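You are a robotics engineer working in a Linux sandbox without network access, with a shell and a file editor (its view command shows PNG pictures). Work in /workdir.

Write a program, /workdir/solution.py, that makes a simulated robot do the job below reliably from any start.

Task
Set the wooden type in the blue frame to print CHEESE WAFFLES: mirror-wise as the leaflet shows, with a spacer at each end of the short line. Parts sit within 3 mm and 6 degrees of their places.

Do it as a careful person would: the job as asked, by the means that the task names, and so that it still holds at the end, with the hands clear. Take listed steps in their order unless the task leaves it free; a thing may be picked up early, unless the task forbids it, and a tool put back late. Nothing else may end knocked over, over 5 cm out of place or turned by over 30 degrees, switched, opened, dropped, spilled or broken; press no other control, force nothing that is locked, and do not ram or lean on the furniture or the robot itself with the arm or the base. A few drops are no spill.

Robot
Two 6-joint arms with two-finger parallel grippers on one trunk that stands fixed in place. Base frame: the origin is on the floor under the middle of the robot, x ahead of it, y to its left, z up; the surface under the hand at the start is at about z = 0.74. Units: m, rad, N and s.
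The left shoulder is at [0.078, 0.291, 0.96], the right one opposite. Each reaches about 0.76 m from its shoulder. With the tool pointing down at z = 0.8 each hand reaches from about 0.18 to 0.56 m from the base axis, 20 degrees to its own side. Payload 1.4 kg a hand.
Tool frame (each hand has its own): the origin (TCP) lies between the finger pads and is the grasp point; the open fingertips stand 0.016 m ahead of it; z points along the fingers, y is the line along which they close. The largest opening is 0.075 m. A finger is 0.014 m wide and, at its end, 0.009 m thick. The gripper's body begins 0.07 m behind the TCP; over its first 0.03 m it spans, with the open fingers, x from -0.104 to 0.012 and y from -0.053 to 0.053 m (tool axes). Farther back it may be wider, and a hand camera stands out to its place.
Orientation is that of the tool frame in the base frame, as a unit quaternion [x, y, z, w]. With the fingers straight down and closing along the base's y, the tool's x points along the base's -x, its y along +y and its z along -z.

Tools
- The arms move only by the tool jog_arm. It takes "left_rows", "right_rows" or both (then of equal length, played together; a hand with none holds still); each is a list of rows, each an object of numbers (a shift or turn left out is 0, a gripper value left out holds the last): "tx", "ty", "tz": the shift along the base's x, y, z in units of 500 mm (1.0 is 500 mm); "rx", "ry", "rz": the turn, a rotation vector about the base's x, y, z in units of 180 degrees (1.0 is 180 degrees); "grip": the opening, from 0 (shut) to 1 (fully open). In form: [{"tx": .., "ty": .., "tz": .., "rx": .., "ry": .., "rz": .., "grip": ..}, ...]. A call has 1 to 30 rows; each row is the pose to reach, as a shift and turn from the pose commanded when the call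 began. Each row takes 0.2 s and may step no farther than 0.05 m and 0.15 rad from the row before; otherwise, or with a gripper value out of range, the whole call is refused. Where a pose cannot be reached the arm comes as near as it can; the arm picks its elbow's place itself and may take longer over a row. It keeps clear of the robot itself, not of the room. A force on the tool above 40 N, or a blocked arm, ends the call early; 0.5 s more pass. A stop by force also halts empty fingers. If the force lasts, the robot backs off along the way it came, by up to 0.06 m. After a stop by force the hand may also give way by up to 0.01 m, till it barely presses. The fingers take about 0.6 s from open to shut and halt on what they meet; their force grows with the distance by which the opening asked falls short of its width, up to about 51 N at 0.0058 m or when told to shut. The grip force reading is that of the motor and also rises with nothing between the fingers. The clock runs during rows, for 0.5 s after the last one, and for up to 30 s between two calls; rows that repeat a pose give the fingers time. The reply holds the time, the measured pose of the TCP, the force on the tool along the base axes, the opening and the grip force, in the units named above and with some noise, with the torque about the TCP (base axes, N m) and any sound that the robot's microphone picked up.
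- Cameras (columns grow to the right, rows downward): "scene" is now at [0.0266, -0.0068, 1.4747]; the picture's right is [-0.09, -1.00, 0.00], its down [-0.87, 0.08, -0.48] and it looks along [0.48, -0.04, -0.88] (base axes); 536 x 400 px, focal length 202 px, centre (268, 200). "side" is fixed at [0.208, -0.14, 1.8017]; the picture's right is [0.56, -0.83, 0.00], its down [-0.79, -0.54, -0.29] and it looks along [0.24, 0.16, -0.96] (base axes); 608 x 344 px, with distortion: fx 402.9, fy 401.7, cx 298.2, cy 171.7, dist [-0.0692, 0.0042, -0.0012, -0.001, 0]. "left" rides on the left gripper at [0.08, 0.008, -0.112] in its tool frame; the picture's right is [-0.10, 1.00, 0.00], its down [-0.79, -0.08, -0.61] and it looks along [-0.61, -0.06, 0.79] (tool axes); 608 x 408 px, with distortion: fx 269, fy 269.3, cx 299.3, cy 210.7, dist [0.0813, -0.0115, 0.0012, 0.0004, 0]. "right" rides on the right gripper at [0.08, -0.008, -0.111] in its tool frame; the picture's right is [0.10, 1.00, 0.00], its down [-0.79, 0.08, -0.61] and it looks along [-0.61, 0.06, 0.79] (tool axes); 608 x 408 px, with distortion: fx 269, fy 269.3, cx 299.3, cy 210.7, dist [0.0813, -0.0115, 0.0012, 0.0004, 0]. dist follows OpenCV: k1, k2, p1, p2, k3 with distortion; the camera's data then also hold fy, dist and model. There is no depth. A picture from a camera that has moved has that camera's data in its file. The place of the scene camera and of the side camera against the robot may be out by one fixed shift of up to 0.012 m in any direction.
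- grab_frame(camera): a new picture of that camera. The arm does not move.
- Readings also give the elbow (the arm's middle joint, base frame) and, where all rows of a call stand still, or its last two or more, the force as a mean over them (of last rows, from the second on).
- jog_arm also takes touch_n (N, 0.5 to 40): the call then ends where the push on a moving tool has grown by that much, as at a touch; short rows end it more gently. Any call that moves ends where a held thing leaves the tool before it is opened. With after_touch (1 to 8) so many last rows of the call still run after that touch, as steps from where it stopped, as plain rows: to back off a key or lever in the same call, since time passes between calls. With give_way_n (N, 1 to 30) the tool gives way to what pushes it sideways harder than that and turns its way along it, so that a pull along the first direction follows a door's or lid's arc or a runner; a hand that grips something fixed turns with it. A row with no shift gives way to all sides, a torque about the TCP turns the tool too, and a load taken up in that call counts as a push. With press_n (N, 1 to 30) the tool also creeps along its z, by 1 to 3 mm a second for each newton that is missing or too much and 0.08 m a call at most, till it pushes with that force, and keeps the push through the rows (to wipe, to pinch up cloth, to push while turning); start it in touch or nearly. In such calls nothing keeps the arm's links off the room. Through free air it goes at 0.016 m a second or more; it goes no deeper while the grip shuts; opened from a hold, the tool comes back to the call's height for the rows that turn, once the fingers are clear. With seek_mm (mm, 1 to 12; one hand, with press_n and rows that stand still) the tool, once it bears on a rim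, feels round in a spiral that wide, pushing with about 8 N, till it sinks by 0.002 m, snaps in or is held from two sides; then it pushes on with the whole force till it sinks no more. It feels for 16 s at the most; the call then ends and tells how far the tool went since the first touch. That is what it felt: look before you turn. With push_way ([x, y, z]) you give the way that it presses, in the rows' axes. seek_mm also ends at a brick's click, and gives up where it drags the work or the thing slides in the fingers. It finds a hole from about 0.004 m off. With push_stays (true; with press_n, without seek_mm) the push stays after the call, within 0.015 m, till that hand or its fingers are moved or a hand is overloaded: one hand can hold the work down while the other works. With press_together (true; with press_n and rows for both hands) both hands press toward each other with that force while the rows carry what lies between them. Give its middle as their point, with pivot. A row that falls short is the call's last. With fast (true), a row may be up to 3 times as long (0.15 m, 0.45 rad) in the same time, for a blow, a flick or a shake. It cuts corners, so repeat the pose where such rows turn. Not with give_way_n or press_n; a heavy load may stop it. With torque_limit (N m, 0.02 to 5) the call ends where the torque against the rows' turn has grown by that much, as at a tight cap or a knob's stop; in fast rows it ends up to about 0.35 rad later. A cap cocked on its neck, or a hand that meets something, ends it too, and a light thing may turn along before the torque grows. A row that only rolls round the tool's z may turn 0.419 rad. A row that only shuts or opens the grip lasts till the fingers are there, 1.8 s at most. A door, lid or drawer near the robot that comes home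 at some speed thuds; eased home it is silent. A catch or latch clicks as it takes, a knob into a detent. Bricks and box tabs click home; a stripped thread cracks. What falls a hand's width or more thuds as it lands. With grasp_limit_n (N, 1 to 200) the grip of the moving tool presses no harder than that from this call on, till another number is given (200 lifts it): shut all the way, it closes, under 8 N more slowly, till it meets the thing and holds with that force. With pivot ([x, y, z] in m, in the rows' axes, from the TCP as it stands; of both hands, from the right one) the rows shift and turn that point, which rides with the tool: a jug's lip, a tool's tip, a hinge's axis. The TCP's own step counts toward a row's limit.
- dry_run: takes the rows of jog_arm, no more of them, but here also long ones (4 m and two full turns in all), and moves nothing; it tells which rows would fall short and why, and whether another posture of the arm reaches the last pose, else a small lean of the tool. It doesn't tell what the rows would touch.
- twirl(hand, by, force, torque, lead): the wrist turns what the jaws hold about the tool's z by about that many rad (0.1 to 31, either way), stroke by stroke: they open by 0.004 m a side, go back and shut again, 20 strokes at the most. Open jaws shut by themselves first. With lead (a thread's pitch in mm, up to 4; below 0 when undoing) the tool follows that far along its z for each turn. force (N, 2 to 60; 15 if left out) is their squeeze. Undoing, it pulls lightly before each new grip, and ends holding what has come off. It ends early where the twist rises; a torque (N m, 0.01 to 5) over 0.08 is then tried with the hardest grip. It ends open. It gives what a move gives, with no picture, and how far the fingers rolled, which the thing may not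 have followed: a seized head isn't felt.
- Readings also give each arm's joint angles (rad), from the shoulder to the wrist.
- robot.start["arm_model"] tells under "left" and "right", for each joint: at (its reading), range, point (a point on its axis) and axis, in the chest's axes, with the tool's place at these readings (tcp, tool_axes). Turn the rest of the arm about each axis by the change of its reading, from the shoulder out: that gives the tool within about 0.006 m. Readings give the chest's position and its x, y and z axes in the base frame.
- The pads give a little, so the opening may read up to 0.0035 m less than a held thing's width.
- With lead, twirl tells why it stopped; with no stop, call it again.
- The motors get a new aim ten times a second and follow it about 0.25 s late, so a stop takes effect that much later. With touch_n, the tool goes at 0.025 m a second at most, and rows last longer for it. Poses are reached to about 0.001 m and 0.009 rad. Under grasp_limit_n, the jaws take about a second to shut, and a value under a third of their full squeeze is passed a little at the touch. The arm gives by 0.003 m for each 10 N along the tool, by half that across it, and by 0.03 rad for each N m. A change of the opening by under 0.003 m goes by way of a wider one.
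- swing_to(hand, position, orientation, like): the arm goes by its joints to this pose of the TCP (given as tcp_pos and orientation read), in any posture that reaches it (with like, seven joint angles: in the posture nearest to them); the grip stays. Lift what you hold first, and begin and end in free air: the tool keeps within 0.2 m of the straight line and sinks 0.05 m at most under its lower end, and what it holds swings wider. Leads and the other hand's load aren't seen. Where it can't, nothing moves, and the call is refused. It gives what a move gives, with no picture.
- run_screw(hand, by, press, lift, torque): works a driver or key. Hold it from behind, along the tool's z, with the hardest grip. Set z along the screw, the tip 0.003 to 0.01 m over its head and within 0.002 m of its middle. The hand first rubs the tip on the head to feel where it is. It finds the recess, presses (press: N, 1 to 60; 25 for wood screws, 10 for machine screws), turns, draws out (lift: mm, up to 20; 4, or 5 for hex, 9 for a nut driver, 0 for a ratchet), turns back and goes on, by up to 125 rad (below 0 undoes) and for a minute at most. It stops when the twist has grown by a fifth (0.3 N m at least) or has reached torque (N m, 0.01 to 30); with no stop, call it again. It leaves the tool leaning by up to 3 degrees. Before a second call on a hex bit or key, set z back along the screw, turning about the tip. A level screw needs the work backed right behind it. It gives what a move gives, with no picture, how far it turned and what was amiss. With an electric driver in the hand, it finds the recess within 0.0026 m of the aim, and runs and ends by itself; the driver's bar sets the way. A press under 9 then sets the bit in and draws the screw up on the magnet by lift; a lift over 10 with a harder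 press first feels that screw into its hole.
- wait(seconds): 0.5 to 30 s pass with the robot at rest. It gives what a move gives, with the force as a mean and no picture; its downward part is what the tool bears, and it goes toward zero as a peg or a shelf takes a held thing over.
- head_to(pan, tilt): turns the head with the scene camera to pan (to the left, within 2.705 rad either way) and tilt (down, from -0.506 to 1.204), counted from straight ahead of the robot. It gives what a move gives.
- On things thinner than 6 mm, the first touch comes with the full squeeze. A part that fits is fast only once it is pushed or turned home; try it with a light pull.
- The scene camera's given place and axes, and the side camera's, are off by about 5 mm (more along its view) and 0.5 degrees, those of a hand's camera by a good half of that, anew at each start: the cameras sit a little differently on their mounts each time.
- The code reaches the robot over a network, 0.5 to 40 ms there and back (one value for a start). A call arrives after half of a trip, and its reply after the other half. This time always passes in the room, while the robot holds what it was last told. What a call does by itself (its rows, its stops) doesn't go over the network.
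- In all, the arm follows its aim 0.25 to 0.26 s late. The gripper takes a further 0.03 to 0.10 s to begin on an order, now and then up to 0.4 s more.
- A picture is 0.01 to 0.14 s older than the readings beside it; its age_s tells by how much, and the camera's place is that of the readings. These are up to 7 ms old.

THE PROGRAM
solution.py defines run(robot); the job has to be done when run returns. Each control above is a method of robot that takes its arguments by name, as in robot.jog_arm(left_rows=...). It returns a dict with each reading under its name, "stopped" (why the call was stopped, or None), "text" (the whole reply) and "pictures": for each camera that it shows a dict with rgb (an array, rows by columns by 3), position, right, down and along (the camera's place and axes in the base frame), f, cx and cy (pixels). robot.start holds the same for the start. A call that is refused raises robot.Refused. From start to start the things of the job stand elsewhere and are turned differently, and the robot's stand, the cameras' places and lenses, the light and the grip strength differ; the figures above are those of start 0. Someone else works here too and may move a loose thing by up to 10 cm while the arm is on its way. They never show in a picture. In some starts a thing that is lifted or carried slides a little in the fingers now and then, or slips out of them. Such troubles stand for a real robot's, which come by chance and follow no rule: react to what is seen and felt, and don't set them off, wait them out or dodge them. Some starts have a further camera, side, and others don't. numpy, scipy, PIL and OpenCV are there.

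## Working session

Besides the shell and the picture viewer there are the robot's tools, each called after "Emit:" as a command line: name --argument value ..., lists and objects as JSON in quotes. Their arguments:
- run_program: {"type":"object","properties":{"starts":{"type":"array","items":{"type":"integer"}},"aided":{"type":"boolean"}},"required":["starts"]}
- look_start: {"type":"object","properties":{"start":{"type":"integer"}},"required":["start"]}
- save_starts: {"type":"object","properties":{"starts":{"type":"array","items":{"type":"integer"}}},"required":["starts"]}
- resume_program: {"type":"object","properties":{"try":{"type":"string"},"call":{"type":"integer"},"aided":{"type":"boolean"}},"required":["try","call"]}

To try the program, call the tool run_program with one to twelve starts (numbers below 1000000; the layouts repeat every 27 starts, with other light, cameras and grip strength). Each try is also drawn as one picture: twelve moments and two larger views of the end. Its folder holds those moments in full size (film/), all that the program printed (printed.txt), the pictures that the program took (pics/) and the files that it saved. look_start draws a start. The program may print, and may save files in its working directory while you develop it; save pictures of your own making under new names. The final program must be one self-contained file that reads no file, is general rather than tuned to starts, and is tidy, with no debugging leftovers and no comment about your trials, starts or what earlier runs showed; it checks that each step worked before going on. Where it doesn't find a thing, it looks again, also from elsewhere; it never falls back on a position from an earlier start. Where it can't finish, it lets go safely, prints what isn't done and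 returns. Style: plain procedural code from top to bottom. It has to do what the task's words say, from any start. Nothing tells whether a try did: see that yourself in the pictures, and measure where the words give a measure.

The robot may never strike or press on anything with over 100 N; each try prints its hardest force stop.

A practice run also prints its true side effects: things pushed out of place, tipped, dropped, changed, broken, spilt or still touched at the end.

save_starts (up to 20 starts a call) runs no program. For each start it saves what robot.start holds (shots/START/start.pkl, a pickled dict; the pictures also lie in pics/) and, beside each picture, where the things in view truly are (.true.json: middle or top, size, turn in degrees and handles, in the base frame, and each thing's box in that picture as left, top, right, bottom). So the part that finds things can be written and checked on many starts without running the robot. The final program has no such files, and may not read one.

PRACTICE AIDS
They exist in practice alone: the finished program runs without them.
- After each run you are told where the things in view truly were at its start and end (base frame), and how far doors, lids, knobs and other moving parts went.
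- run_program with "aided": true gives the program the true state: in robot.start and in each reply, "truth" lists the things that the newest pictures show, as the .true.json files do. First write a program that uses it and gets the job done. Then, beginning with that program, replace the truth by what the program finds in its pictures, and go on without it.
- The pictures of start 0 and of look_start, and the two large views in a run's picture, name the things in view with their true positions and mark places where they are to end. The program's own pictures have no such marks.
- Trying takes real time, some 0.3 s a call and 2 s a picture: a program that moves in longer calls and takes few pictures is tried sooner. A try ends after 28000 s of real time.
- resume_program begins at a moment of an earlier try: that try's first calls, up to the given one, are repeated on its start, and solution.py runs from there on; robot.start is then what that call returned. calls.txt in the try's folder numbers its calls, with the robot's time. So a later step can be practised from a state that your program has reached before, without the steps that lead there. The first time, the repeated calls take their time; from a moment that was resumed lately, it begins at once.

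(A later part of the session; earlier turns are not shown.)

```bash
cd /workdir; cat src/10_head.py src/20_arm.py
```

```text
"""Sets wooden type in the blue frame so that it prints CHEESE WAFFLES.

Poses are 4x4 matrices in the base frame. A part's axes: x across its width, y to
the head of its letter, z up, with the origin in the middle of its underside. The
frame's axes: x along the slots, y to the head of the page, origin on its top face.
"""
import functools
import itertools

import cv2
import numpy as np
from scipy.optimize import least_squares
from scipy.spatial.transform import Rotation

# The lines in the leaflet's order. Each is set from right to left; '_' is a spacer.
LINES = (("_CHEESE_", 0.027), ("WAFFLES", -0.027))

TABLE, TRAY, RIM = 0.740, 0.745, 0.762
FRAME_HALF, SLOT_HALF, SLOT_DEPTH = (0.0942, 0.058), (0.0783, 0.0145), 0.010
BLOCK, SPACER, RELIEF = (0.022, 0.028, 0.022), (0.011, 0.028, 0.020), 0.0014
LEAFLET_HALF = 0.21

UPPER, FORE, BEND, WRIST, HAND, OFFSET = 0.264, 0.252, 0.2415, 0.074, 0.166, 0.044
LOW = np.array([-2.5, -1.53, 0.45, -1.53, -1.53, -2.059])
HIGH = np.array([2.5, 2.05, 3.05, 1.53, 1.53, 2.059])
PARKED = np.array([0.0, -1.0, 2.0, 1.45, 0.0, 0.0])
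BACKLASH = np.array([3.0, 1.5, 0.4, 1.2, 2.3, 1.3]) * 1e-3
FRICTION = np.array([[-7, -28, -17, -15, -16, -16], [7, 25, 14, 10, 15, 16]]) * 1e-3
SAG = np.array([0, 8, -16, 28, 0, 0]) * 1e-3
STIFFNESS = np.array([80, 80, 80, 10, 10, 10])
FULL_GAP, TIP = 0.075, 0.016


# ---------------------------------------------------------------- geometry

def shift(x, y, z):
    pose = np.eye(4)
    pose[:3, 3] = x, y, z
    return pose


def turn(axis, angle):
    pose = np.eye(4)
    i, j = (axis + 1) % 3, (axis + 2) % 3
    pose[i, i] = pose[j, j] = np.cos(angle)
    pose[j, i], pose[i, j] = np.sin(angle), -np.sin(angle)
    return pose


def twist(six):
    pose = shift(*six[:3])
    pose[:3, :3] = cv2.Rodrigues(np.array(six[3:], float))[0]
    return pose


def untwist(pose):
    return np.r_[pose[:3, 3], Rotation.from_matrix(pose[:3, :3]).as_rotvec()]


def inv(pose):
    return np.linalg.inv(pose)


def apply(pose, points):
    return np.asarray(points, float) @ pose[:3, :3].T + pose[:3, 3]


def step(to, start):
    """Shift and rotation vector, in base axes, that lead from one pose to another."""
    spin = Rotation.from_matrix(to[:3, :3] @ start[:3, :3].T).as_rotvec()
    return np.r_[to[:3, 3] - start[:3, 3], spin]


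def blend(start, to, share):
    change = step(to, start) * share
    pose = twist(np.r_[0, 0, 0, change[3:]]) @ start
    pose[:3, 3] = start[:3, 3] + change[:3]
    return pose


def heading(pose):
    return np.arctan2(pose[1, 0], pose[0, 0])


def level(x, y, z, yaw):
    return shift(x, y, z) @ turn(2, yaw)


def levelled(pose, z):
    return level(*pose[:2, 3], z, heading(pose))


def apart(a, b):
    return np.linalg.norm(a[:2, 3] - b[:2, 3])


def outside(pose, half, points):
    """How far points lie outside a level rectangle; below zero inside it."""
    return (np.abs(apply(inv(pose), points)[..., :2]) - half).max(-1)


def pointing_down(yaw, pitch=0.0, roll=0.0):
    return turn(2, yaw) @ np.diag([-1.0, 1, -1, 1]) @ turn(1, pitch) @ turn(0, roll)


# ---------------------------------------------------------------- the arms

def forward(side, q):
    return (shift(0.06, 0.3 * side, 0.96) @ turn(2, q[0]) @ shift(0.02, 0, 0) @ turn(1, q[1])
            @ shift(0, 0, UPPER) @ turn(1, q[2] - BEND) @ shift(0, 0, FORE) @ turn(1, q[3] + BEND)
            @ shift(0, 0, WRIST) @ turn(0, q[4]) @ shift(0, 0, HAND) @ turn(2, q[5])
            @ shift(OFFSET, 0, 0))


def inverse(side, poses):
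    x, z = poses[..., :3, 0], poses[..., :3, 2]
    wrist = poses[..., :3, 3] - OFFSET * x - HAND * z - (0.06, 0.3 * side, 0.96)
    swing = np.arctan2(wrist[..., 1], wrist[..., 0])
    c, s = np.cos(swing), np.sin(swing)
    lean = np.arcsin(np.clip(s * z[..., 0] - c * z[..., 1], -1, 1))
    dip = np.arctan2(c * z[..., 0] + s * z[..., 1], z[..., 2]) % (2 * np.pi)
    out = np.hypot(wrist[..., 0], wrist[..., 1]) - 0.02 - WRIST * np.sin(dip)
    up = wrist[..., 2] - WRIST * np.cos(dip)
    elbow = np.arccos(np.clip((out**2 + up**2 - UPPER**2 - FORE**2) / (2 * UPPER * FORE), -1, 1))
    shoulder = np.arctan2(out, up) - np.arctan2(FORE * np.sin(elbow), UPPER + FORE * np.cos(elbow))
    along, across = c * x[..., 0] + s * x[..., 1], c * x[..., 1] - s * x[..., 0]
    roll = np.arctan2(
        np.sin(lean) * (along * np.sin(dip) + x[..., 2] * np.cos(dip)) + across * np.cos(lean),
        along * np.cos(dip) - x[..., 2] * np.sin(dip))
    return np.stack([swing, shoulder, elbow + BEND, dip - shoulder - elbow - BEND, lean, roll], -1)


def motor_angles(reply, name, side):
    a = reply[name + "_joint angles"]
    return np.array([-side * a[0], a[1], a[3], a[4], -side * (a[5] - np.pi / 2), -side * a[6]])


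def make_arm(robot, name, side):
    mount = (shift(0.0801, 0.0079 * side, -0.1113) @ turn(1, -0.6565) @ turn(0, 0.06 * side)
             @ turn(2, np.pi / 2 + 0.082 * side))
    return dict(name=name, side=side, mount=mount, offset=np.zeros(6), sag=SAG.copy(),
                lead=FRICTION.copy(), play=np.zeros(6), command=None, gap=FULL_GAP, squeeze=0.0,
                motors=motor_angles(robot.start, name, side), parked=False)


def bias(arm, q):
    """How far the links stand from their motors' readings: fixed offsets, and sag under weight."""
    upper = q[..., 1]
    fore = upper + q[..., 2] - BEND
    dip = upper + q[..., 2] + q[..., 3]
    load = [0 * dip, np.sin(upper), np.sin(fore), np.sin(dip), np.sin(q[..., 4]) * np.cos(dip), 0 * dip]
    return arm["offset"] + arm["sag"] * np.stack(load, -1)


def links(arm):
    return arm["motors"] + arm["play"] + bias(arm, arm["motors"])


def tool_pose(arm):
    return forward(arm["side"], links(arm))


def joint_room(arm, q):
    motors = q - bias(arm, q)
    return np.minimum(np.minimum(motors - LOW, HIGH - motors).min(-1), q[..., 2] - LOW[2] + 0.05)


def take_readings(arm, reply):
    motors = motor_angles(reply, arm["name"], arm["side"])
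    arm["play"] = np.clip(arm["play"] - (motors - arm["motors"]), -BACKLASH, BACKLASH)
    arm.update(motors=motors, gap=reply[arm["name"] + "_finger_gap"], squeeze=reply[arm["name"] + "_grasp_force"])


def jog(robot, arm, changes, gap=None, **options):
    """Plays rows, given as shifts and turns from the commanded pose; False if they were cut short."""
    scaled = np.array(changes) / (0.5, 0.5, 0.5, np.pi, np.pi, np.pi)
    rows = [dict(zip(("tx", "ty", "tz", "rx", "ry", "rz"), row)) for row in scaled.tolist()]
    if gap is not None:
        rows = [dict(row, grip=min(1.0, gap / FULL_GAP)) for row in rows]
    try:
        reply = robot.jog_arm(**{arm["name"] + "_rows": rows}, **options)
    except robot.Refused:
        return False
    take_readings(arm, reply)
    return not reply["stopped"]


def swing(robot, arm, motors):
    """A move to an absolute pose, after which the commanded pose is known."""
    pose = forward(arm["side"], np.clip(motors, LOW + 0.02, HIGH - 0.02))
    quaternion = Rotation.from_matrix(pose[:3, :3]).as_quat()
    try:
        reply = robot.swing_to(hand=arm["name"], position=pose[:3, 3].tolist(), orientation=quaternion.tolist())
    except robot.Refused:
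        arm["command"] = forward(arm["side"], arm["motors"])
        return
    take_readings(arm, reply)
    arm["command"] = forward(arm["side"], arm["motors"]) if reply["stopped"] else pose


def regain(robot, arm):
    """After a move that was cut short: rise into free air and take both arms in hand again."""
    rise = np.clip(RIM + 0.075 - tool_pose(arm)[2, 3], 0, 0.07)
    jog(robot, arm, [(0, 0, rise * k / 4, 0, 0, 0) for k in (1, 2, 3, 4, 4)])
    for each in (arm["other"], arm):
        swing(robot, each, each["motors"])
    jog(robot, arm, [np.zeros(6)])


def follow(robot, arm, path, gap=None, touching=False):
    """Runs through link angles, one set a row. Each motor is led ahead by its joint's friction
    and backlash; the lead is learnt from where the free moves come to rest."""
    side, start = arm["side"], links(arm)
    path = np.array(path)
    still = np.abs(path - start).max(0) < 0.0012
    way, poses = np.sign(path[-1] - start), []
    for before, q in zip(np.r_[[start], path], path):
        way = np.where(np.abs(q - before) > 3e-4, np.sign(q - before), way)
        moving = q - bias(arm, q) + way * BACKLASH + np.where(way > 0, arm["lead"][1], arm["lead"][0])
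        aim = np.clip(np.where(still, arm["motors"] + arm["lead"].mean(0), moving), LOW + 0.004, HIGH - 0.004)
        poses.append(forward(side, aim))
    poses.append(poses[-1])
    arm["parked"], done = False, True
    for first in range(0, len(poses), 30):
        batch = poses[first:first + 30]
        strides = np.array([step(b, a) for a, b in zip([arm["command"]] + batch, batch)])
        fast = (np.linalg.norm(strides.reshape(-1, 2, 3), axis=2) > (0.048, 0.145)).any()
        done = jog(robot, arm, [step(pose, arm["command"]) for pose in batch], gap, fast=bool(fast))
        arm["command"] = batch[-1]
        if not done:
            break
    if not done or (np.abs(step(forward(side, path[-1]), tool_pose(arm))) > (0.035,) * 3 + (0.15,) * 3).any():
        regain(robot, arm)
        return False
    if not touching and path[-1, 1] > PARKED[1] + 0.3 and np.abs(aim - arm["motors"]).max() < 0.07:
        for j in np.flatnonzero((path[-1] - path[max(0, len(path) - 6)]) * way > 0.008):
            lead = arm["lead"][int(way[j] > 0)]
            lead[j] += 0.4 * np.clip(aim[j] - arm["motors"][j] - lead[j], -0.02, 0.02)
    return True


def eased(rows):
    return (1 - np.cos(np.pi * np.arange(1, rows + 1) / rows)) / 2


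def straight(arm, start, to, pace=0.015):
    """Link angles along a straight line of the tool."""
    change = step(to, start)
    rows = int(max(np.linalg.norm(change[:3]) / pace, np.linalg.norm(change[3:]) / (4.5 * pace))) + 2
    return list(inverse(arm["side"], np.array([blend(start, to, share) for share in eased(rows)])))


def go_straight(robot, arm, to, gap=None, touching=False, pace=0.015):
    return follow(robot, arm, straight(arm, tool_pose(arm), to, pace), gap, touching)


def relax(robot, arm):
    """Takes back the aim to where the arm stands, so that it neither presses nor creeps."""
    return follow(robot, arm, [links(arm)], touching=True)


def pushing(arm, pose, force):
    """The aim at which the soft arm, when something holds it at a pose, pushes there with a force."""
    side, q = arm["side"], inverse(arm["side"], pose)
    tips = np.array([apply(forward(side, q + nudge), (0, 0, TIP)) for nudge in np.eye(7, 6, -1) * 1e-5])
    return forward(side, q + (tips[1:] - tips[0]) / 1e-5 @ force / STIFFNESS)


def set_gap(robot, arm, gap):
    if not jog(robot, arm, [np.zeros(6)], gap):
        regain(robot, arm)
```

```bash
cd /workdir; cat src/30_room.py src/40_pic.py src/70_survey.py src/90_run.py
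```

```text
# ---------------------------------------------------------------- keeping clear

# Balls (x, y, z, radius) in the tool frame that enclose the camera, the gripper's body and the wrist.
HAND_BALLS = np.array(
    [(0.085, y, -0.122, 0.028) for y in (-0.012, 0.012)] + [(0.04, 0, -0.13, 0.03)]
    + [(x, y, -0.087, 0.02) for x in (-0.087, -0.046, -0.005) for y in (-0.045, 0, 0.045)]
    + [(-0.044, 0, z, 0.042) for z in (-0.13, -0.18, -0.24)] + [(-0.03, 0, -0.045, 0.025)])


def clearance(job, arm, poses):
    """The least distance of the hand, at each of these poses, from what stands in the room."""
    at = HAND_BALLS[:, :3] @ np.swapaxes(poses[..., :3, :3], -1, -2) + poses[..., None, :3, 3]
    x, y, z = np.moveaxis(at, -1, 0)
    behind, along, _ = np.moveaxis(apply(inv(job["leaflet"]), at), -1, 0)
    leaflet = np.maximum.reduce([0.34 * (z - TABLE) - 0.94 * behind, np.abs(along) - LEAFLET_HALF - 0.02,
                                 z - TABLE - 0.32])
    plate = np.maximum.reduce([x - 0.18, np.abs(y) - 0.42, np.abs(z - 0.9) - 0.03])
    other_hand = np.maximum.reduce([x - 0.24, y * arm["side"] + 0.22, 1.03 - z])
    roller = np.maximum(job["left"] - y, z - TABLE - 0.08)
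    gaps = [z - TRAY - 0.005, y - job["wall"], leaflet, plate, other_hand, roller, job["left"] + 0.14 - y]
    low = z.min() < RIM + 0.06
    for pose, reach in standing(job) if low else ():
        gaps.append(np.maximum(np.hypot(x - pose[0, 3], y - pose[1, 3]) - reach, z - RIM - 0.013))
    return (np.minimum.reduce(gaps) - HAND_BALLS[:, 3]).min(-1)


def standing(job):
    """What stands on the table, as upright cylinders."""
    halves = [(job["frame"] @ shift(x, 0, 0), 0.075) for x in (-0.045, 0.045)]
    return halves + [(part["pose"], 0.02) for part in job["parts"]]


def allowed(job, arm, poses, margin=0.006, room=0.05):
    q = inverse(arm["side"], poses)
    return (joint_room(arm, q) > room) & (clearance(job, arm, poses) > margin)


def sweep(arm, start, to):
    """A joint-space path that is raised wherever the tool would dip under its two ends."""
    side = arm["side"]
    first, last = forward(side, start), forward(side, to)
    rows = int(max(np.linalg.norm(step(last, first)[:3]) / 0.04, np.abs(to - start).max() / 0.16)) + 3
    path = []
    for share in eased(rows):
        q = start + (to - start) * share
        dip = min(first[2, 3], last[2, 3]) - forward(side, q)[2, 3]
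        raised = inverse(side, shift(0, 0, max(dip, 0)) @ forward(side, q))
        path.append(raised if joint_room(arm, raised) > 0.02 else q)
    return path


def route(job, arm, to):
    """The most direct path through free air to these link angles."""
    start, routes = links(arm), []
    middle = (start + to) / 2
    drawn_in = [np.r_[q[0], -0.05, 1.6, 1.35, 0, q[5]] for q in (start, middle, to)]
    for stops in ([], drawn_in[1:2], drawn_in[::2]):
        ends = [start] + stops + [to]
        path = [q for a, b in zip(ends, ends[1:]) for q in sweep(arm, a, b)]
        poses = np.array([forward(arm["side"], q) for q in [start] + path])
        gaps = clearance(job, arm, poses)
        worst = min(gaps.min() - min(gaps[0], gaps[-1], 0.015),
                    poses[:, 2, 3].min() - min(poses[0, 2, 3], poses[-1, 2, 3]))
        routes.append((min(worst + 0.005, 0), -len(routes), path))
    return max(routes)[2]


def go(robot, job, arm, pose, gap=None):
    """Takes a hand through free air to a pose; the other arm is parked first."""
    park(robot, job, arm["other"])
    return follow(robot, arm, route(job, arm, inverse(arm["side"], pose)), gap)


def park(robot, job, arm):
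    for _ in range(3):
        if not arm["parked"]:
            arm["parked"] = follow(robot, arm, route(job, arm, PARKED + bias(arm, PARKED)))
    arm["parked"] = True

# ---------------------------------------------------------------- pictures

# A finger's outline in the tool frame (mm), with y counted from its pad.
FINGER = np.array([(-70, 0, -70), (-29.3, 0, -15), (-6.5, 0, 16.2), (5.4, 0, 16.2), (5.4, 2.7, 16.2),
                   (7, 6.5, -12.9), (8, 12.5, -30), (10, 24, -56), (10, 24, -78), (10, 0, -78)]) * 1e-3


def blur(image, sigma):
    return cv2.GaussianBlur(image, (0, 0), sigma)


def sample(image, where, border=cv2.BORDER_CONSTANT):
    where = where.astype(np.float32)
    return cv2.remap(image, where[..., 0], where[..., 1], cv2.INTER_LINEAR, borderMode=border)


def pixels(pic, points):
    """Where points, given in the camera's axes, show in its picture."""
    depth = np.maximum(points[..., 2], 1e-3)
    x, y = np.clip(points[..., 0] / depth, -1.7, 1.7), np.clip(points[..., 1] / depth, -1.7, 1.7)
    k1, k2, p1, p2, k3 = pic["dist"]
    r = x * x + y * y
    bend = 1 + r * (k1 + r * (k2 + r * k3))
    flat = np.stack([x * bend + 2 * p1 * x * y + p2 * (r + 2 * x * x),
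                     y * bend + p1 * (r + 2 * y * y) + 2 * p2 * x * y], -1)
    return flat * pic["focal"] + pic["centre"]


def project(pic, points):
    return pixels(pic, apply(inv(pic["pose"]), points))


def plane(xs, ys, z):
    """A grid of points on a level plane: x grows with the columns, y with the rows."""
    x, y = np.meshgrid(xs, ys)
    return np.stack([x, y, np.full_like(x, z)], -1)


def make_picture(raw, pose):
    pic = dict(pose=pose, focal=(raw["f"], raw.get("fy", raw["f"])), centre=(raw["cx"], raw["cy"]),
               dist=raw.get("dist", (0, 0, 0, 0, 0)), rgb=np.asarray(raw["rgb"])[..., :3].astype(np.float32))
    pic["free"] = np.ones(pic["rgb"].shape[:2], np.float32)
    return pic


def balance(pic, xs, ys):
    """Scales the colours so that the table, seen at these places, is a middle grey."""
    where = project(pic, plane(xs, ys, TABLE))
    colours = sample(pic["rgb"], where)[sample(pic["free"], where) > 0.99]
    colours = colours[(colours.min(1) > 40) & (colours.max(1) < 245)]
    tint, grey, brightness = np.log(colours / colours[:, 1:2]), np.zeros(3), 128
    for spread in (0.25, 0.12, 0.06):
        near = np.abs(tint - grey).max(1, initial=0) < spread
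        if near.sum() > 20:
            grey, brightness = np.median(tint[near], 0), np.median(colours[near, 1])
    pic["rgb"] = (pic["rgb"] / np.exp(grey) * 128 / brightness).astype(np.float32)


def warmth(rgb):
    """Above zero for wood, near zero for grey, below zero for blue."""
    return (rgb[..., 0] - rgb[..., 2]) / (rgb[..., 0] + rgb[..., 2] + 20)


def hand_picture(arm, raw, gap):
    pic = make_picture(raw, tool_pose(arm) @ arm["mount"])
    for side in (-1, 1):
        finger = (FINGER + (0, gap / 2, 0)) * (1, side, 1)
        cv2.fillPoly(pic["free"], [pixels(pic, apply(inv(arm["mount"]), finger)).astype(np.int32)], 0)
    cv2.rectangle(pic["free"], (85, 296), (525, pic["free"].shape[0]), 0, -1)
    pic["free"] = cv2.erode(pic["free"], np.ones((7, 7), np.uint8))
    return pic


def look(robot, job, arm):
    pic = hand_picture(arm, robot.grab_frame(camera=arm["name"])["pictures"][arm["name"]], arm["gap"])
    x, y = job["frame"][:2, 3]
    balance(pic, x + np.arange(-0.12, 0.24, 0.005), y + np.arange(-0.48, 0.48, 0.005))
    keep("look", arm=arm, job=job, pic=pic)
    return pic


def edge_points(corners, spacing, trim):
    """Rows of (point, direction) along a chain of corners."""
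    rows = []
    for a, b in zip(corners, corners[1:]):
        length = np.linalg.norm(b - a)
        count = int(np.clip(length / spacing, 3, 50))
        for s in np.linspace(min(trim, length / 4), length - min(trim, length / 4), count):
            rows.append(np.r_[a + (b - a) * s / length, (b - a) / length])
    return np.array(rows)


def fit_edges(pic, field, pose, edges, spread, reaches):
    """Moves a body, posed in the camera's axes, till its edges lie where the field falls steeply."""
    x, spread = np.zeros(6), np.array(spread)
    for reach in reaches:
        points = apply(pose @ twist(x), edges[:, :3])
        at = pixels(pic, points)
        along = pixels(pic, apply(pose @ twist(x), edges[:, :3] + 1e-3 * edges[:, 3:])) - at
        along /= np.linalg.norm(along, axis=1, keepdims=True) + 1e-9
        out = along[:, ::-1] * (1, -1)
        span = np.arange(-reach - 2, reach + 2.01, 0.5)
        lines = at[:, None] + span[:, None] * out[:, None]
        profile = sum(sample(field, lines + k * along[:, None], cv2.BORDER_REPLICATE) for k in (-1, 0, 1)) / 3
        fall, span = profile[:, :-4] - profile[:, 4:], span[2:-2]
        peak = np.clip((fall * np.exp(-0.5 * (span / reach)**2)).argmax(1), 2, len(span) - 3)
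        a, b, c = (fall[np.arange(len(peak)), peak + k] for k in (-2, 0, 2))
        offset = span[peak] + np.clip(0.5 * (a - c) / np.minimum(a - 2 * b + c, -1e-6), -1, 1)
        found = at + offset[:, None] * out
        free = sample(pic["free"], np.stack([at + 3 * out, at - 3 * out, found], 1)).min(1)
        in_view = (points[:, 2] > 0.03) & (free > 0.99)
        use = in_view & (b > 6) & (b >= a) & (b >= c)
        if use.sum() < 30:
            return None
        for _ in range(4):
            misses = [((pixels(pic, apply(pose @ twist(x + nudge), edges[use, :3])) - found[use]) * out[use]).sum(1)
                      for nudge in np.eye(7, 6, -1) * 1e-5]
            miss, slopes = misses[0], (np.array(misses[1:]) - misses[0]) / 1e-5
            weighted = slopes / (1 + (6 * miss / reach)**2) / (reach / 3)**2
            information = weighted @ slopes.T + np.diag(spread**-2.0)
            x = x - np.linalg.solve(information, weighted @ miss + x / spread**2)
    return dict(pose=pose @ twist(x), share=(np.abs(miss) < 1).sum() / in_view.sum(), count=use.sum())


# ---------------------------------------------------------------- finding the parts

def on_table(job, points):
    """Whether points lie where loose parts can be: on the table, outside the leaflet."""
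    behind, along, _ = np.moveaxis(apply(inv(job["leaflet"]), points), -1, 0)
    x, y = points[..., 0] - job["frame"][0, 3], points[..., 1]
    return (((behind < -0.008) | (np.abs(along) > LEAFLET_HALF + 0.3 * behind))
            & (x > -0.19) & (x < 0.36) & (y > job["wall"] + 0.02) & (y < job["left"] + 0.02))


def covering_views(robot, job, arm, cells, times):
    """A few tool poses from which the camera sees each of the cells so many times, nearly from above."""
    aims = job["dice"].permutation(cells)[:30]
    poses, seen = vantages(robot, job, arm, aims, cells, 0.025)
    eyes = (poses @ arm["mount"])[:, :3, 3]
    need, chosen = np.full(len(cells), float(times)), []
    while len(poses) and len(chosen) < 10:
        gains = seen @ need**2
        best = gains.argmax()
        if gains[best] <= 0.015 * len(cells) * times:
            break
        chosen.append(poses[best])
        need = np.maximum(need - seen[best], 0)
        seen[np.linalg.norm(eyes - eyes[best], axis=1) < 0.05] = False
    return sorted(chosen, key=lambda pose: inverse(arm["side"], pose)[5])


def merge(parts, new):
    """Enters a sighting in a list of parts, in place of a poorer sighting of the same thing."""
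    same = [part for part in parts if apart(part["pose"], new["pose"]) < (0.032 if part["kind"] == new["kind"] else 0.019)]
    if all(part["score"] + (part["kind"] != "_") < new["score"] + (new["kind"] != "_") for part in same):
        parts[:] = [part for part in parts if not any(part is other for other in same)] + [new]


def search(robot, job, centre, half, times):
    """Maps the parts within a rectangle anew, with the cameras of both hands."""
    def inside(points):
        return (np.abs(points[..., :2] - centre) < half).all(-1)

    cells = plane(job["frame"][0, 3] + np.arange(-0.16, 0.36, 0.02), np.arange(-0.8, 0.7, 0.02), RIM).reshape(-1, 3)
    cells, found = cells[on_table(job, cells) & inside(cells)], []
    for arm in sorted(job["arms"], key=lambda arm: arm["parked"]):
        own = cells[cells[:, 1] * arm["side"] >= 0]
        for pose in covering_views(robot, job, arm, own, times) if len(own) else ():
            if go(robot, job, arm, pose, FULL_GAP):
                for part in read_parts(job, look(robot, job, arm), centre, np.add(half, 0.04)):
                    merge(found, part)
    for part in job["parts"]:
        if not inside(part["pose"][:3, 3]):
            merge(found, dict(part, score=0.5))
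    job["parts"] = found
    note("map", " ".join(f"{p['kind']}{p['score']:.2f}" for p in found if p["score"] != 0.5))
    keep("map", job=job)


def survey(robot, job, beyond=0.0):
    search(robot, job, job["frame"][:2, 3] + (0.07, 0), np.add((0.22, 0.48), beyond), 2)


def notice(job, pic, centre):
    """Brings the map up to date around a place, and returns the parts that were seen there."""
    seen = read_parts(job, pic, centre, (0.1, 0.1))
    for part in seen:
        merge(job["parts"], dict(part, score=part["score"] + 0.3))
    return seen


def run(robot):
    arms = [make_arm(robot, "left", 1), make_arm(robot, "right", -1)]
    job = dict(arms=arms, parts=[], places=make_places(), failed=[], dice=np.random.default_rng(0))
    for arm, other in zip(arms, arms[::-1]):
        swing(robot, arm, PARKED)
        arm.update(parked=True, other=other)
    if not any(see_room(robot, job, pan) for pan in (0, 0.3, -0.3)):
        print("Nothing is set: the frame and the leaflet were not found.")
        return
    if not any(calibrate(robot, job) for _ in range(2)):
        print("Nothing is set: the hands' cameras could not make out the frame.")
        return
    survey(robot, job)
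    faulty = set_lines(robot, job)
    for arm in arms:
        park(robot, job, arm)
    if faulty:
        print("Not set, or not seen to sit right:", ", ".join(place["name"] for place in faulty))
    else:
        print("Both lines are set.")
```

```bash
cd /workdir; cat src/80_handle.py
```

```text
# ---------------------------------------------------------------- picking up and putting down

def through(arm, poses, pace):
    """Link angles along straight lines from the first of these poses through the others."""
    return [q for a, b in zip(poses, poses[1:]) for q in straight(arm, a, b, pace)]


def settle(robot, arm, pose, tolerance, tries):
    """Moves on till the joints' readings put the tool at a pose."""
    for _ in range(tries):
        miss = step(pose, tool_pose(arm))
        note("   settle", (miss * 1e3).round(1))
        if np.abs(miss[:3]).max() < tolerance:
            break
        if not go_straight(robot, arm, pose):
            return False
    return True


def rise(robot, arm, height):
    return go_straight(robot, arm, shift(0, 0, height) @ tool_pose(arm))


def holding(arm):
    return arm["gap"] > 0.006 and arm["squeeze"] > 12


def forget(job, part):
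    job["parts"] = [other for other in job["parts"] if other is not part]


def find_again(robot, job, pose):
    search(robot, job, pose[:2, 3], (0.12, 0.12), 2)


def widest_opening(job, grip, pose, own):
    """As much more opening than a grip needs as the things around the part leave room for."""
    for more in (0.010, 0.005):
        opening = min(grip["opening"] + more, FULL_GAP)
        if crowding(job, (pose @ grip["tool"])[None], opening, own)[0] == 0:
            return opening
    return grip["opening"]


def lookout(job, arm, grip, pose):
    """Where to look at a part from: just over it. A hand that lies flat is rolled so that its camera comes up."""
    hover = pose @ grip["hover"]
    if not grip["flat"]:
        return hover
    poses = np.array([hover @ shift(-OFFSET, 0, 0) @ turn(2, roll) @ shift(OFFSET, 0, 0) for roll in (0, -0.8, 0.8, -1.25, 1.25)])
    return poses[(strain(job, arm, poses) + crowding(dict(job, parts=[]), poses, FULL_GAP, None) + (3, 1, 1, 0, 0)).argmin()]


def stays_put(robot, job, arm, pose):
    """Looks at a spacer again from one side: a gleam that only looks like one does not keep its place."""
    right = (tool_pose(arm) @ arm["mount"])[:3, 0] * (0.03, 0.03, 0)
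    asides = np.array([shift(*way * right + (0, 0, 0.005)) @ tool_pose(arm) for way in (1, -1)])
    costs = strain(job, arm, asides)
    if costs.min() == np.inf or not go_straight(robot, arm, asides[costs.argmin()]):
        return costs.min() == np.inf
    again = pinpoint(look(robot, job, arm), "_", pose)
    return again is not None and apart(again, pose) < 0.005


def close_look(robot, job, plan):
    """Hovers over the planned part and measures its pose; None if it stands otherwise than planned."""
    arm, grip, part, pose = plan["arm"], plan["grip"], plan["part"], plan["pose"]
    if not go(robot, job, arm, lookout(job, arm, grip, pose), widest_opening(job, grip, pose, part)):
        return None
    pic = look(robot, job, arm)
    forget(job, part)
    others = notice(job, pic, pose[:2, 3])
    seen = pinpoint(pic, part["kind"], pose)
    keep("fit", pic=pic, kind=part["kind"], guess=pose, fit=None if seen is None else dict(pose=seen), arm=arm, job=job, stage="hover")
    if seen is None or part["kind"] == "_" and not stays_put(robot, job, arm, levelled(seen, pose[2, 3])):
        note("not seen", part["kind"], pose[:3, 3])
        if not any(other["kind"] == part["kind"] and apart(other["pose"], pose) < 0.11 and other["doubt"] < 1 for other in others):
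            find_again(robot, job, pose)
        return None
    job["parts"] = [other for other in job["parts"] if apart(other["pose"], seen) > 0.016]
    part.update(pose=levelled(seen, pose[2, 3]), score=1.3)
    job["parts"].append(part)
    if apart(seen, pose) > 0.015 or seen[:3, 0] @ pose[:3, 0] < np.cos(0.25):
        return None
    return seen if np.isfinite(grip_cost(job, arm, grip, part["pose"][None], part)[0]) else None


def reach_round(robot, arm, tool, opening, leeway):
    """Lines the open fingers up just over a part and lowers them; False if they stop too high."""
    over = shift(0, 0, 0.017) @ tool
    return (go_straight(robot, arm, over, opening, pace=0.012) and settle(robot, arm, over, 0.003, 2)
            and go_straight(robot, arm, tool, pace=0.008) and step(tool, tool_pose(arm))[2] > -0.007
            and settle(robot, arm, tool, 0.002, 5) and step(tool, tool_pose(arm))[2] > -leeway)


def close_on(robot, arm, grip, pose, opening):
    """Shuts the fingers on a part. Where something beside it stops them, they come down less wide."""
    tool = pose @ grip["tool"]
    if not reach_round(robot, arm, tool, opening, grip["leeway"]):
        note("  blocked", (step(tool, tool_pose(arm)) * 1e3).round(1))
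        if not (rise(robot, arm, 0.01) and reach_round(robot, arm, tool, grip["opening"] - 0.006, grip["leeway"])):
            note("  blocked again", (step(tool, tool_pose(arm)) * 1e3).round(1))
            return False
    if (relax(robot, arm) and jog(robot, arm, [np.zeros(6)], 0, grasp_limit_n=SQUEEZE)
            and jog(robot, arm, [np.zeros(6)] * 2) and holding(arm)):
        return True
    jog(robot, arm, [np.zeros(6)], max(grip["opening"], arm["gap"] + 0.006))
    regain(robot, arm)
    return False


def pick(robot, job, plan):
    """Takes up the planned part and returns its pose in the tool's axes, or None."""
    arm, grip, part = plan["arm"], plan["grip"], plan["part"]
    pose = close_look(robot, job, plan)
    if pose is None or grip["flat"] and not go_straight(robot, arm, pose @ grip["hover"]):
        return None
    shut = close_on(robot, arm, grip, pose, widest_opening(job, grip, pose, part))
    note("  gripped", arm["gap"] * 1e3, (step(pose @ grip["tool"], tool_pose(arm)) * 1e3).round(1))
    square = -0.0026 < arm["gap"] - grip["width"] < 0
    aslant = 0 <= arm["gap"] - grip["width"] < grip["opening"] - grip["width"] - SPARE_GAP + 0.002
    if not (shut and (square or aslant and not plan["direct"])):
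        note("BADGRIP")
        if shut:
            set_gap(robot, arm, arm["gap"] + SPARE_GAP)
        go_straight(robot, arm, pose @ grip["hover"])
        return None
    held = inv(tool_pose(arm)) @ pose
    forget(job, part)
    go_straight(robot, arm, shift(0, 0, CARRY - pose[2, 3]) @ tool_pose(arm) @ shift(0, 0, -0.015 * grip["flat"]))
    return squared(held, grip["axis"]) if square else held


def put_down(robot, job, arm, place, held, origin):
    """Stands the held part on a free spot, turned so that it can be taken to its place from there."""
    grip = carrying(held, arm["gap"])
    for _ in range(4):
        pose = best_stopover(job, arm, grip, None, origin, *stopovers(job, place, None))[1]
        tool = pose @ grip["tool"]
        if go(robot, job, arm, shift(0, 0, CARRY - pose[2, 3]) @ tool) and holding(arm):
            notice(job, hide(look(robot, job, arm), place["kind"], tool_pose(arm) @ held), pose[:2, 3])
            if all(apart(part["pose"], pose) > 0.04 or part["doubt"] > 1 for part in job["parts"]):
                break
        else:
            job["failed"].append((arm["side"], tool))
        if not holding(arm):
            return False
    go_straight(robot, arm, shift(0, 0, -0.002) @ tool, touching=True, pace=0.01)
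    note("  put", (step(tool, tool_pose(arm)) * 1e3).round(1), pose[:3, 3])
    job["parts"].append(dict(kind=place["kind"], pose=levelled(tool_pose(arm) @ held, pose[2, 3]), score=1, doubt=0))
    relax(robot, arm)
    set_gap(robot, arm, grip["opening"])
    rise(robot, arm, 0.05)
    return True


# ---------------------------------------------------------------- setting

def locate_frame(job, pic, guess, spread=0.004):
    """The frame's pose in a picture, with the type that is already set masked out."""
    for place in job["places"]:
        if place["filled"]:
            pic = hide(pic, place["kind"], guess @ place["pose"])
    fit = fit_frame(pic, guess, np.multiply(spread, (1, 1, 0.5, 2.5, 2.5, 5)), (16, 10, 6, 4, 3), 45)
    return fit and pic["pose"] @ fit["pose"]


def view_frame(robot, job, arm):
    """Looks at the whole frame from above; returns the picture and the frame's pose in it, or None."""
    aims = job["frame"][:3, 3] + plane((-0.08, -0.04, 0), arm["side"] * np.array((0, 0.04, 0.08)), 0).reshape(-1, 3)
    poses, seen = vantages(robot, job, arm, aims, apply(job["frame"], OUTER_EDGES[::8, :3]), 0.035)
    eyes = apply(inv(job["frame"]), (poses @ arm["mount"])[:, :3, 3])
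    merit = seen.mean(1) - np.linalg.norm((eyes - (0, 0, 0.2)) * (0.7, 1.5, 1), axis=1)
    for pose in poses[np.argsort(-merit - 0.05 * job["dice"].random(len(poses)))[:3]]:
        if go(robot, job, arm, pose, None if holding(arm) else FULL_GAP):
            pic = look(robot, job, arm)
            frame = locate_frame(job, pic, job["frame"])
            if frame is None:
                frame = locate_frame(job, pic, match_frame(pic, job["frame"], 0.12, 0.8)[1], 0.008)
            if frame is not None:
                job["frame"] = levelled(frame, RIM)
                return pic, frame
    return None


def letter_match(pic, pose, kind):
    """How well a block's letter shows near the place that its pose gives, and how far off it is."""
    span = np.arange(-27, 28) / 1000
    view = sample(pic["rgb"][..., 0].copy(), project(pic, apply(pose, plane(span, span, SHAPES[kind]["height"]))))
    ink, mean, square = (cv2.matchTemplate(image, np.float32(weights.reshape(37, 37)), cv2.TM_CCORR) for image, weights in
                         ((view, INK_FILTERS[list(GLYPHS).index(kind), 0]), (view, FACE[0]), (view**2, FACE[0])))
    scores = cv2.resize(ink / np.sqrt(np.maximum(square - mean**2, 0) + 60), None, fx=5, fy=5, interpolation=cv2.INTER_LANCZOS4)
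    row, column = np.unravel_index(scores.argmax(), scores.shape)
    return scores.max(), (column - 47) * 0.0002, (row - 47) * 0.0002


def standing_off(pic, frame, place):
    """How far across its slot the top of a place's part stands from the middle; None if a picture does
    not show the right part at that place."""
    kind, pose = place["kind"], frame @ place["pose"]
    if kind == "_":
        fit = fit_part(pic, kind, pose, (0.002, 0.003, 0.0007, 0.1, 0.005, 0.02), (2, 1.2, 0.6, 0, 0, 0))
        x, y, _ = apply(inv(pose) @ fit["pose"], (0, 0, SPACER[2])) if fit else (1, 1, 1)
        score = metal_share(pic, apply(pose, SPACER_FACE + (x, 0, 0))[None])[0] - 0.1
    else:
        score, x, y = letter_match(pic, pose, kind)
    note("  in place", kind, round(score, 2), round(x * 1e3, 1), round(y * 1e3, 1))
    return y if score > 0.75 and -0.0085 < x < 0.0035 and abs(y) < 0.003 else None


def enter(robot, arm, place, frame, held, wall, inset):
    """Dips one edge of the held part into the slot, slides it to the wall, rights the part, lowers it and
    packs it up to its neighbour, pressing lightly on what guides it. If it does not go in, it is lifted clear."""
    aims = [tool_pose(arm)]

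    def aim(x, y, z, lean, along=0.0, to_wall=0.0, down=0.0):
        force = frame[:3, :3] @ (along, wall * to_wall, -down)
        return pushing(arm, leaning(frame, place, wall, x, y, z, lean) @ inv(held), force)

    def press(*further):
        """Moves on through further aims, and returns where the part's lowest edge has got to."""
        aims[:] = aims[-1:] + list(further)
        if not (follow(robot, arm, through(arm, aims, 0.004), touching=True) and holding(arm)):
            return np.full(3, np.nan)
        x, y, z = apply(inv(frame @ place["pose"]) @ tool_pose(arm) @ held, (0, wall * BLOCK[1] / 2, 0))
        note("   edge", round(x * 1e3, 1), round((wall * y - SLOT_HALF[1]) * 1e3, 1), round((z - SLOT_DEPTH) * 1e3, 1))
        return np.array((x, wall * y - SLOT_HALF[1], z - SLOT_DEPTH))

    x, guide = (0.001, 0.7) if place["last"] else (-0.005, 0)
    edge = press(aim(-ASIDE, -inset, 0.004, LEAN), aim(x, -inset, 0.004, LEAN), aim(x, -inset, 0.004, LEAN, 2 * guide))
    if edge[2] < 0.02:
        edge = press(aim(x, -inset, -0.009, LEAN, guide), aim(x, -inset, -0.009, LEAN, guide, 0, 1.5))
    dipped = edge[2]
    if dipped < 0.002:
        edge = press(aim(x, 0, dipped - 0.001, LEAN, guide, 1.8, 1.3))
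        if edge[1] < 0.004:
            edge = press(aim(x, 0.001, dipped - 0.002, 0, guide, 1.6, 1.3))
        if edge[1] < 0.005:
            edge = press(aim(x, 0, -0.012, 0, guide, 0.3, 2.5))
        _, y, floor = edge
        if y < 0.005 and floor < min(dipped + 0.0015, -0.003):
            edge = press(aim(x, y, floor, 0, guide, 0, 0.8), aim(0.001, y, floor, 0, 2, 0, 0.8))
            if edge[2] < 0.01:
                edge = press(aim(edge[0], y, floor, 0, 0.5, 0, 2))
            if edge[2] < floor + 0.002:
                return True
    if edge[2] < 0.03:
        aims[:], x, y = [tool_pose(arm)], edge[0] - 0.002, min(edge[1], 0)
        press(aim(x, y, edge[2] + 0.004, 0), aim(x, y, 0.02, 0))
    return False


def insert(robot, job, arm, place, held):
    """Takes the held part to its place, sets it in, lets go of it and draws back; False if it is not in."""
    for inset in (0.004, 0.0055, 0.003):
        cost, wall = entry_cost(job, arm, place, inv(held))
        over, near, down = (leaning(job["frame"], place, wall, x, -inset, z, LEAN) @ inv(held)
                            for x, z in ((-ASIDE, CARRY - RIM), (-ASIDE, 0.02), (0, -0.004)))
        job["failed"].append((arm["side"], down))
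        if not (np.isfinite(cost) and holding(arm) and go(robot, job, arm, over) and go_straight(robot, arm, near)):
            continue
        pic, part = look(robot, job, arm), tool_pose(arm) @ held
        fit = fit_part(pic, place["kind"], part, (0.002, 0.0005, 0.002, 0.02, 0.06, 0.04))  # dev
        note("  held", fit and round(fit["explained"], 2), fit and (untwist(inv(part) @ fit["pose"]) * 1e3).round(1))
        frame = locate_frame(job, hide(pic, place["kind"], part), job["frame"])
        note("  frame", None if frame is None else (untwist(inv(job["frame"]) @ frame) * 1e3).round(1))
        keep("fit", pic=pic, kind=place["kind"], guess=part, fit=fit, arm=arm, job=job, frame=job["frame"] if frame is None else frame, stage="held", place=place)
        if frame is None:
            before = job["frame"]
            if not (rise(robot, arm, 0.03) and view_frame(robot, job, arm) and apart(before, job["frame"]) < 0.005
                    and go(robot, job, arm, over) and go_straight(robot, arm, near)):
                continue
            frame = before
        job["frame"] = levelled(frame, RIM)
        entered = enter(robot, arm, place, frame, held, wall, inset)
        keep("in", entered=entered, wall=wall, kind=place["kind"], place=place)
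        if entered and relax(robot, arm):
            set_gap(robot, arm, BLOCK[1] + SPARE_GAP)
            tool = tool_pose(arm)
            follow(robot, arm, through(arm, [tool, shift(0, 0, 0.02) @ tool, over], 0.012))
            return True
        note("  NOT IN")
    return False


def seated(robot, job, arm, place):
    """Whether the part just set shows in its place from close by."""
    pic = look(robot, job, arm)
    frame = locate_frame(job, hide(pic, place["kind"], job["frame"] @ place["pose"]), job["frame"])
    keep("fit", pic=pic, kind=place["kind"], guess=job["frame"] @ place["pose"], fit=None, arm=arm, job=job, frame=job["frame"] if frame is None else frame, stage="seated", place=place)
    return frame is not None and standing_off(pic, frame, place) is not None


def tamp(robot, job, arm, place, off):
    """Presses with the shut fingers on the raised side of a part that is wedged at a slant in its slot."""
    to_end = 0.003 * np.sign(place["pose"][0, 3]) * (place["kind"] == "_")
    top = job["frame"] @ place["pose"] @ shift(to_end, -0.004 * np.sign(off), SHAPES[place["kind"]]["height"])
    stances = list(itertools.product(np.arange(8) * np.pi / 4, (0, -0.15, -0.3, -0.45, 0.15, 0.3)))
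    tools = np.array([top @ pointing_down(*stance) @ shift(0, 0, -TIP) for stance in stances])
    costs = np.maximum(strain(job, arm, tools), strain(job, arm, shift(0, 0, 0.035) @ tools)) + np.abs(stances)[:, 1]
    tool = tools[costs.argmin()]
    high, over = shift(0, 0, 0.035) @ tool, shift(0, 0, 0.01) @ tool
    if costs.min() < np.inf and go(robot, job, arm, high, 0) and go_straight(robot, arm, over) and settle(robot, arm, over, 0.002, 3):
        follow(robot, arm, through(arm, [over, shift(0, 0, -0.003) @ tool, pushing(arm, tool, (0, 0, -4.5))], 0.004), touching=True)
        note("  tamped", place["kind"], (step(tool, tool_pose(arm)) * 1e3).round(1))
        relax(robot, arm)
        go_straight(robot, arm, high)


def proof(robot, job):
    """Looks the set type over, presses down what stands at a slant, and returns the places that are not right."""
    arm = next(arm for arm in job["arms"] if arm["side"] * job["frame"][1, 3] >= 0)
    places = [place for place in job["places"] if place["filled"]]
    faulty, seen = np.ones(len(places), bool), False
    for last in (False, False, False, True):
        view = view_frame(robot, job, arm) if faulty.any() else None
        if view is None:
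            continue
        offs = np.array([standing_off(*view, place) for place in places], float)
        offs -= np.median(offs[np.isfinite(offs)]) if np.isfinite(offs).sum() > 4 else 0
        note("PROOF", (offs * 1e3).round(1))
        faulty, seen = faulty & ~(np.abs(offs) < (0.0015 if last else 0.001)), True
        for index in np.flatnonzero(faulty & np.isfinite(offs) & (not last)):
            tamp(robot, job, arm, places[index], offs[index])
    return [places[index] for index in np.flatnonzero(faulty & seen)]


def take_out(robot, job, place):
    """Grips whatever stands askew at a place, and stands it on the table again."""
    place["filled"] = False
    _, arm, grip = min(setting_grips(job, place), key=lambda way: way[0])
    pose, opening = job["frame"] @ place["pose"] @ shift(-0.003, 0, 0.001), grip["opening"] + 0.011
    note("TAKE OUT", place["name"])
    shut = go(robot, job, arm, pose @ grip["hover"], opening) and close_on(robot, arm, grip, pose, opening)
    held = inv(tool_pose(arm)) @ pose
    rise(robot, arm, 0.045)
    if not (shut and put_down(robot, job, arm, place, held, pose)):
        find_again(robot, job, tool_pose(arm))


def clear(robot, job, faulty):
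    """Empties each line from its end back to the last part that sits right."""
    for place in job["places"][::-1]:
        if place["filled"] and any(other["line"] == place["line"] and other["index"] <= place["index"] for other in faulty):
            take_out(robot, job, place)
            faulty = proof(robot, job)


def fill(robot, job, place):
    """Fetches a fitting part and sets it in a place, trying other ways where one fails. True if it shows there."""
    for _ in range(7):
        plan = choose(job, place)
        if plan is None:
            survey(robot, job, 0.1)
            plan = choose(job, place)
        if plan is None:
            break
        arm = plan["arm"]
        note("PLAN", place["kind"], arm["name"], plan["direct"], plan["cost"], np.degrees(np.arcsin(plan["grip"]["tool"][2, :2])).round(), plan["grip"]["cost"], plan["pose"][:2, 3])
        held = pick(robot, job, plan)
        if held is None:
            job["failed"].append((arm["side"], plan["pose"] @ plan["grip"]["tool"]))
        elif plan["direct"] and insert(robot, job, arm, place, held):
            place["filled"] = True
            return seated(robot, job, arm, place)
        elif not (holding(arm) and put_down(robot, job, arm, place, held, plan["part"]["pose"])):
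            note("DROPPED")
            find_again(robot, job, tool_pose(arm))
    return False


def set_lines(robot, job):
    """Fills the places in their order. After any trouble, and at the end, the type is looked over and what
    does not sit right is set anew. Returns the places that are not right."""
    faulty = []
    for _ in range(8):
        clear(robot, job, faulty)
        for place in job["places"]:
            if not place["filled"]:
                if not fill(robot, job, place):
                    note("TROUBLE")
                    break
                job["failed"] = []
        faulty = proof(robot, job)
        unset = [place for place in job["places"] if not place["filled"]]
        if not faulty + unset:
            break
    return faulty + unset
```

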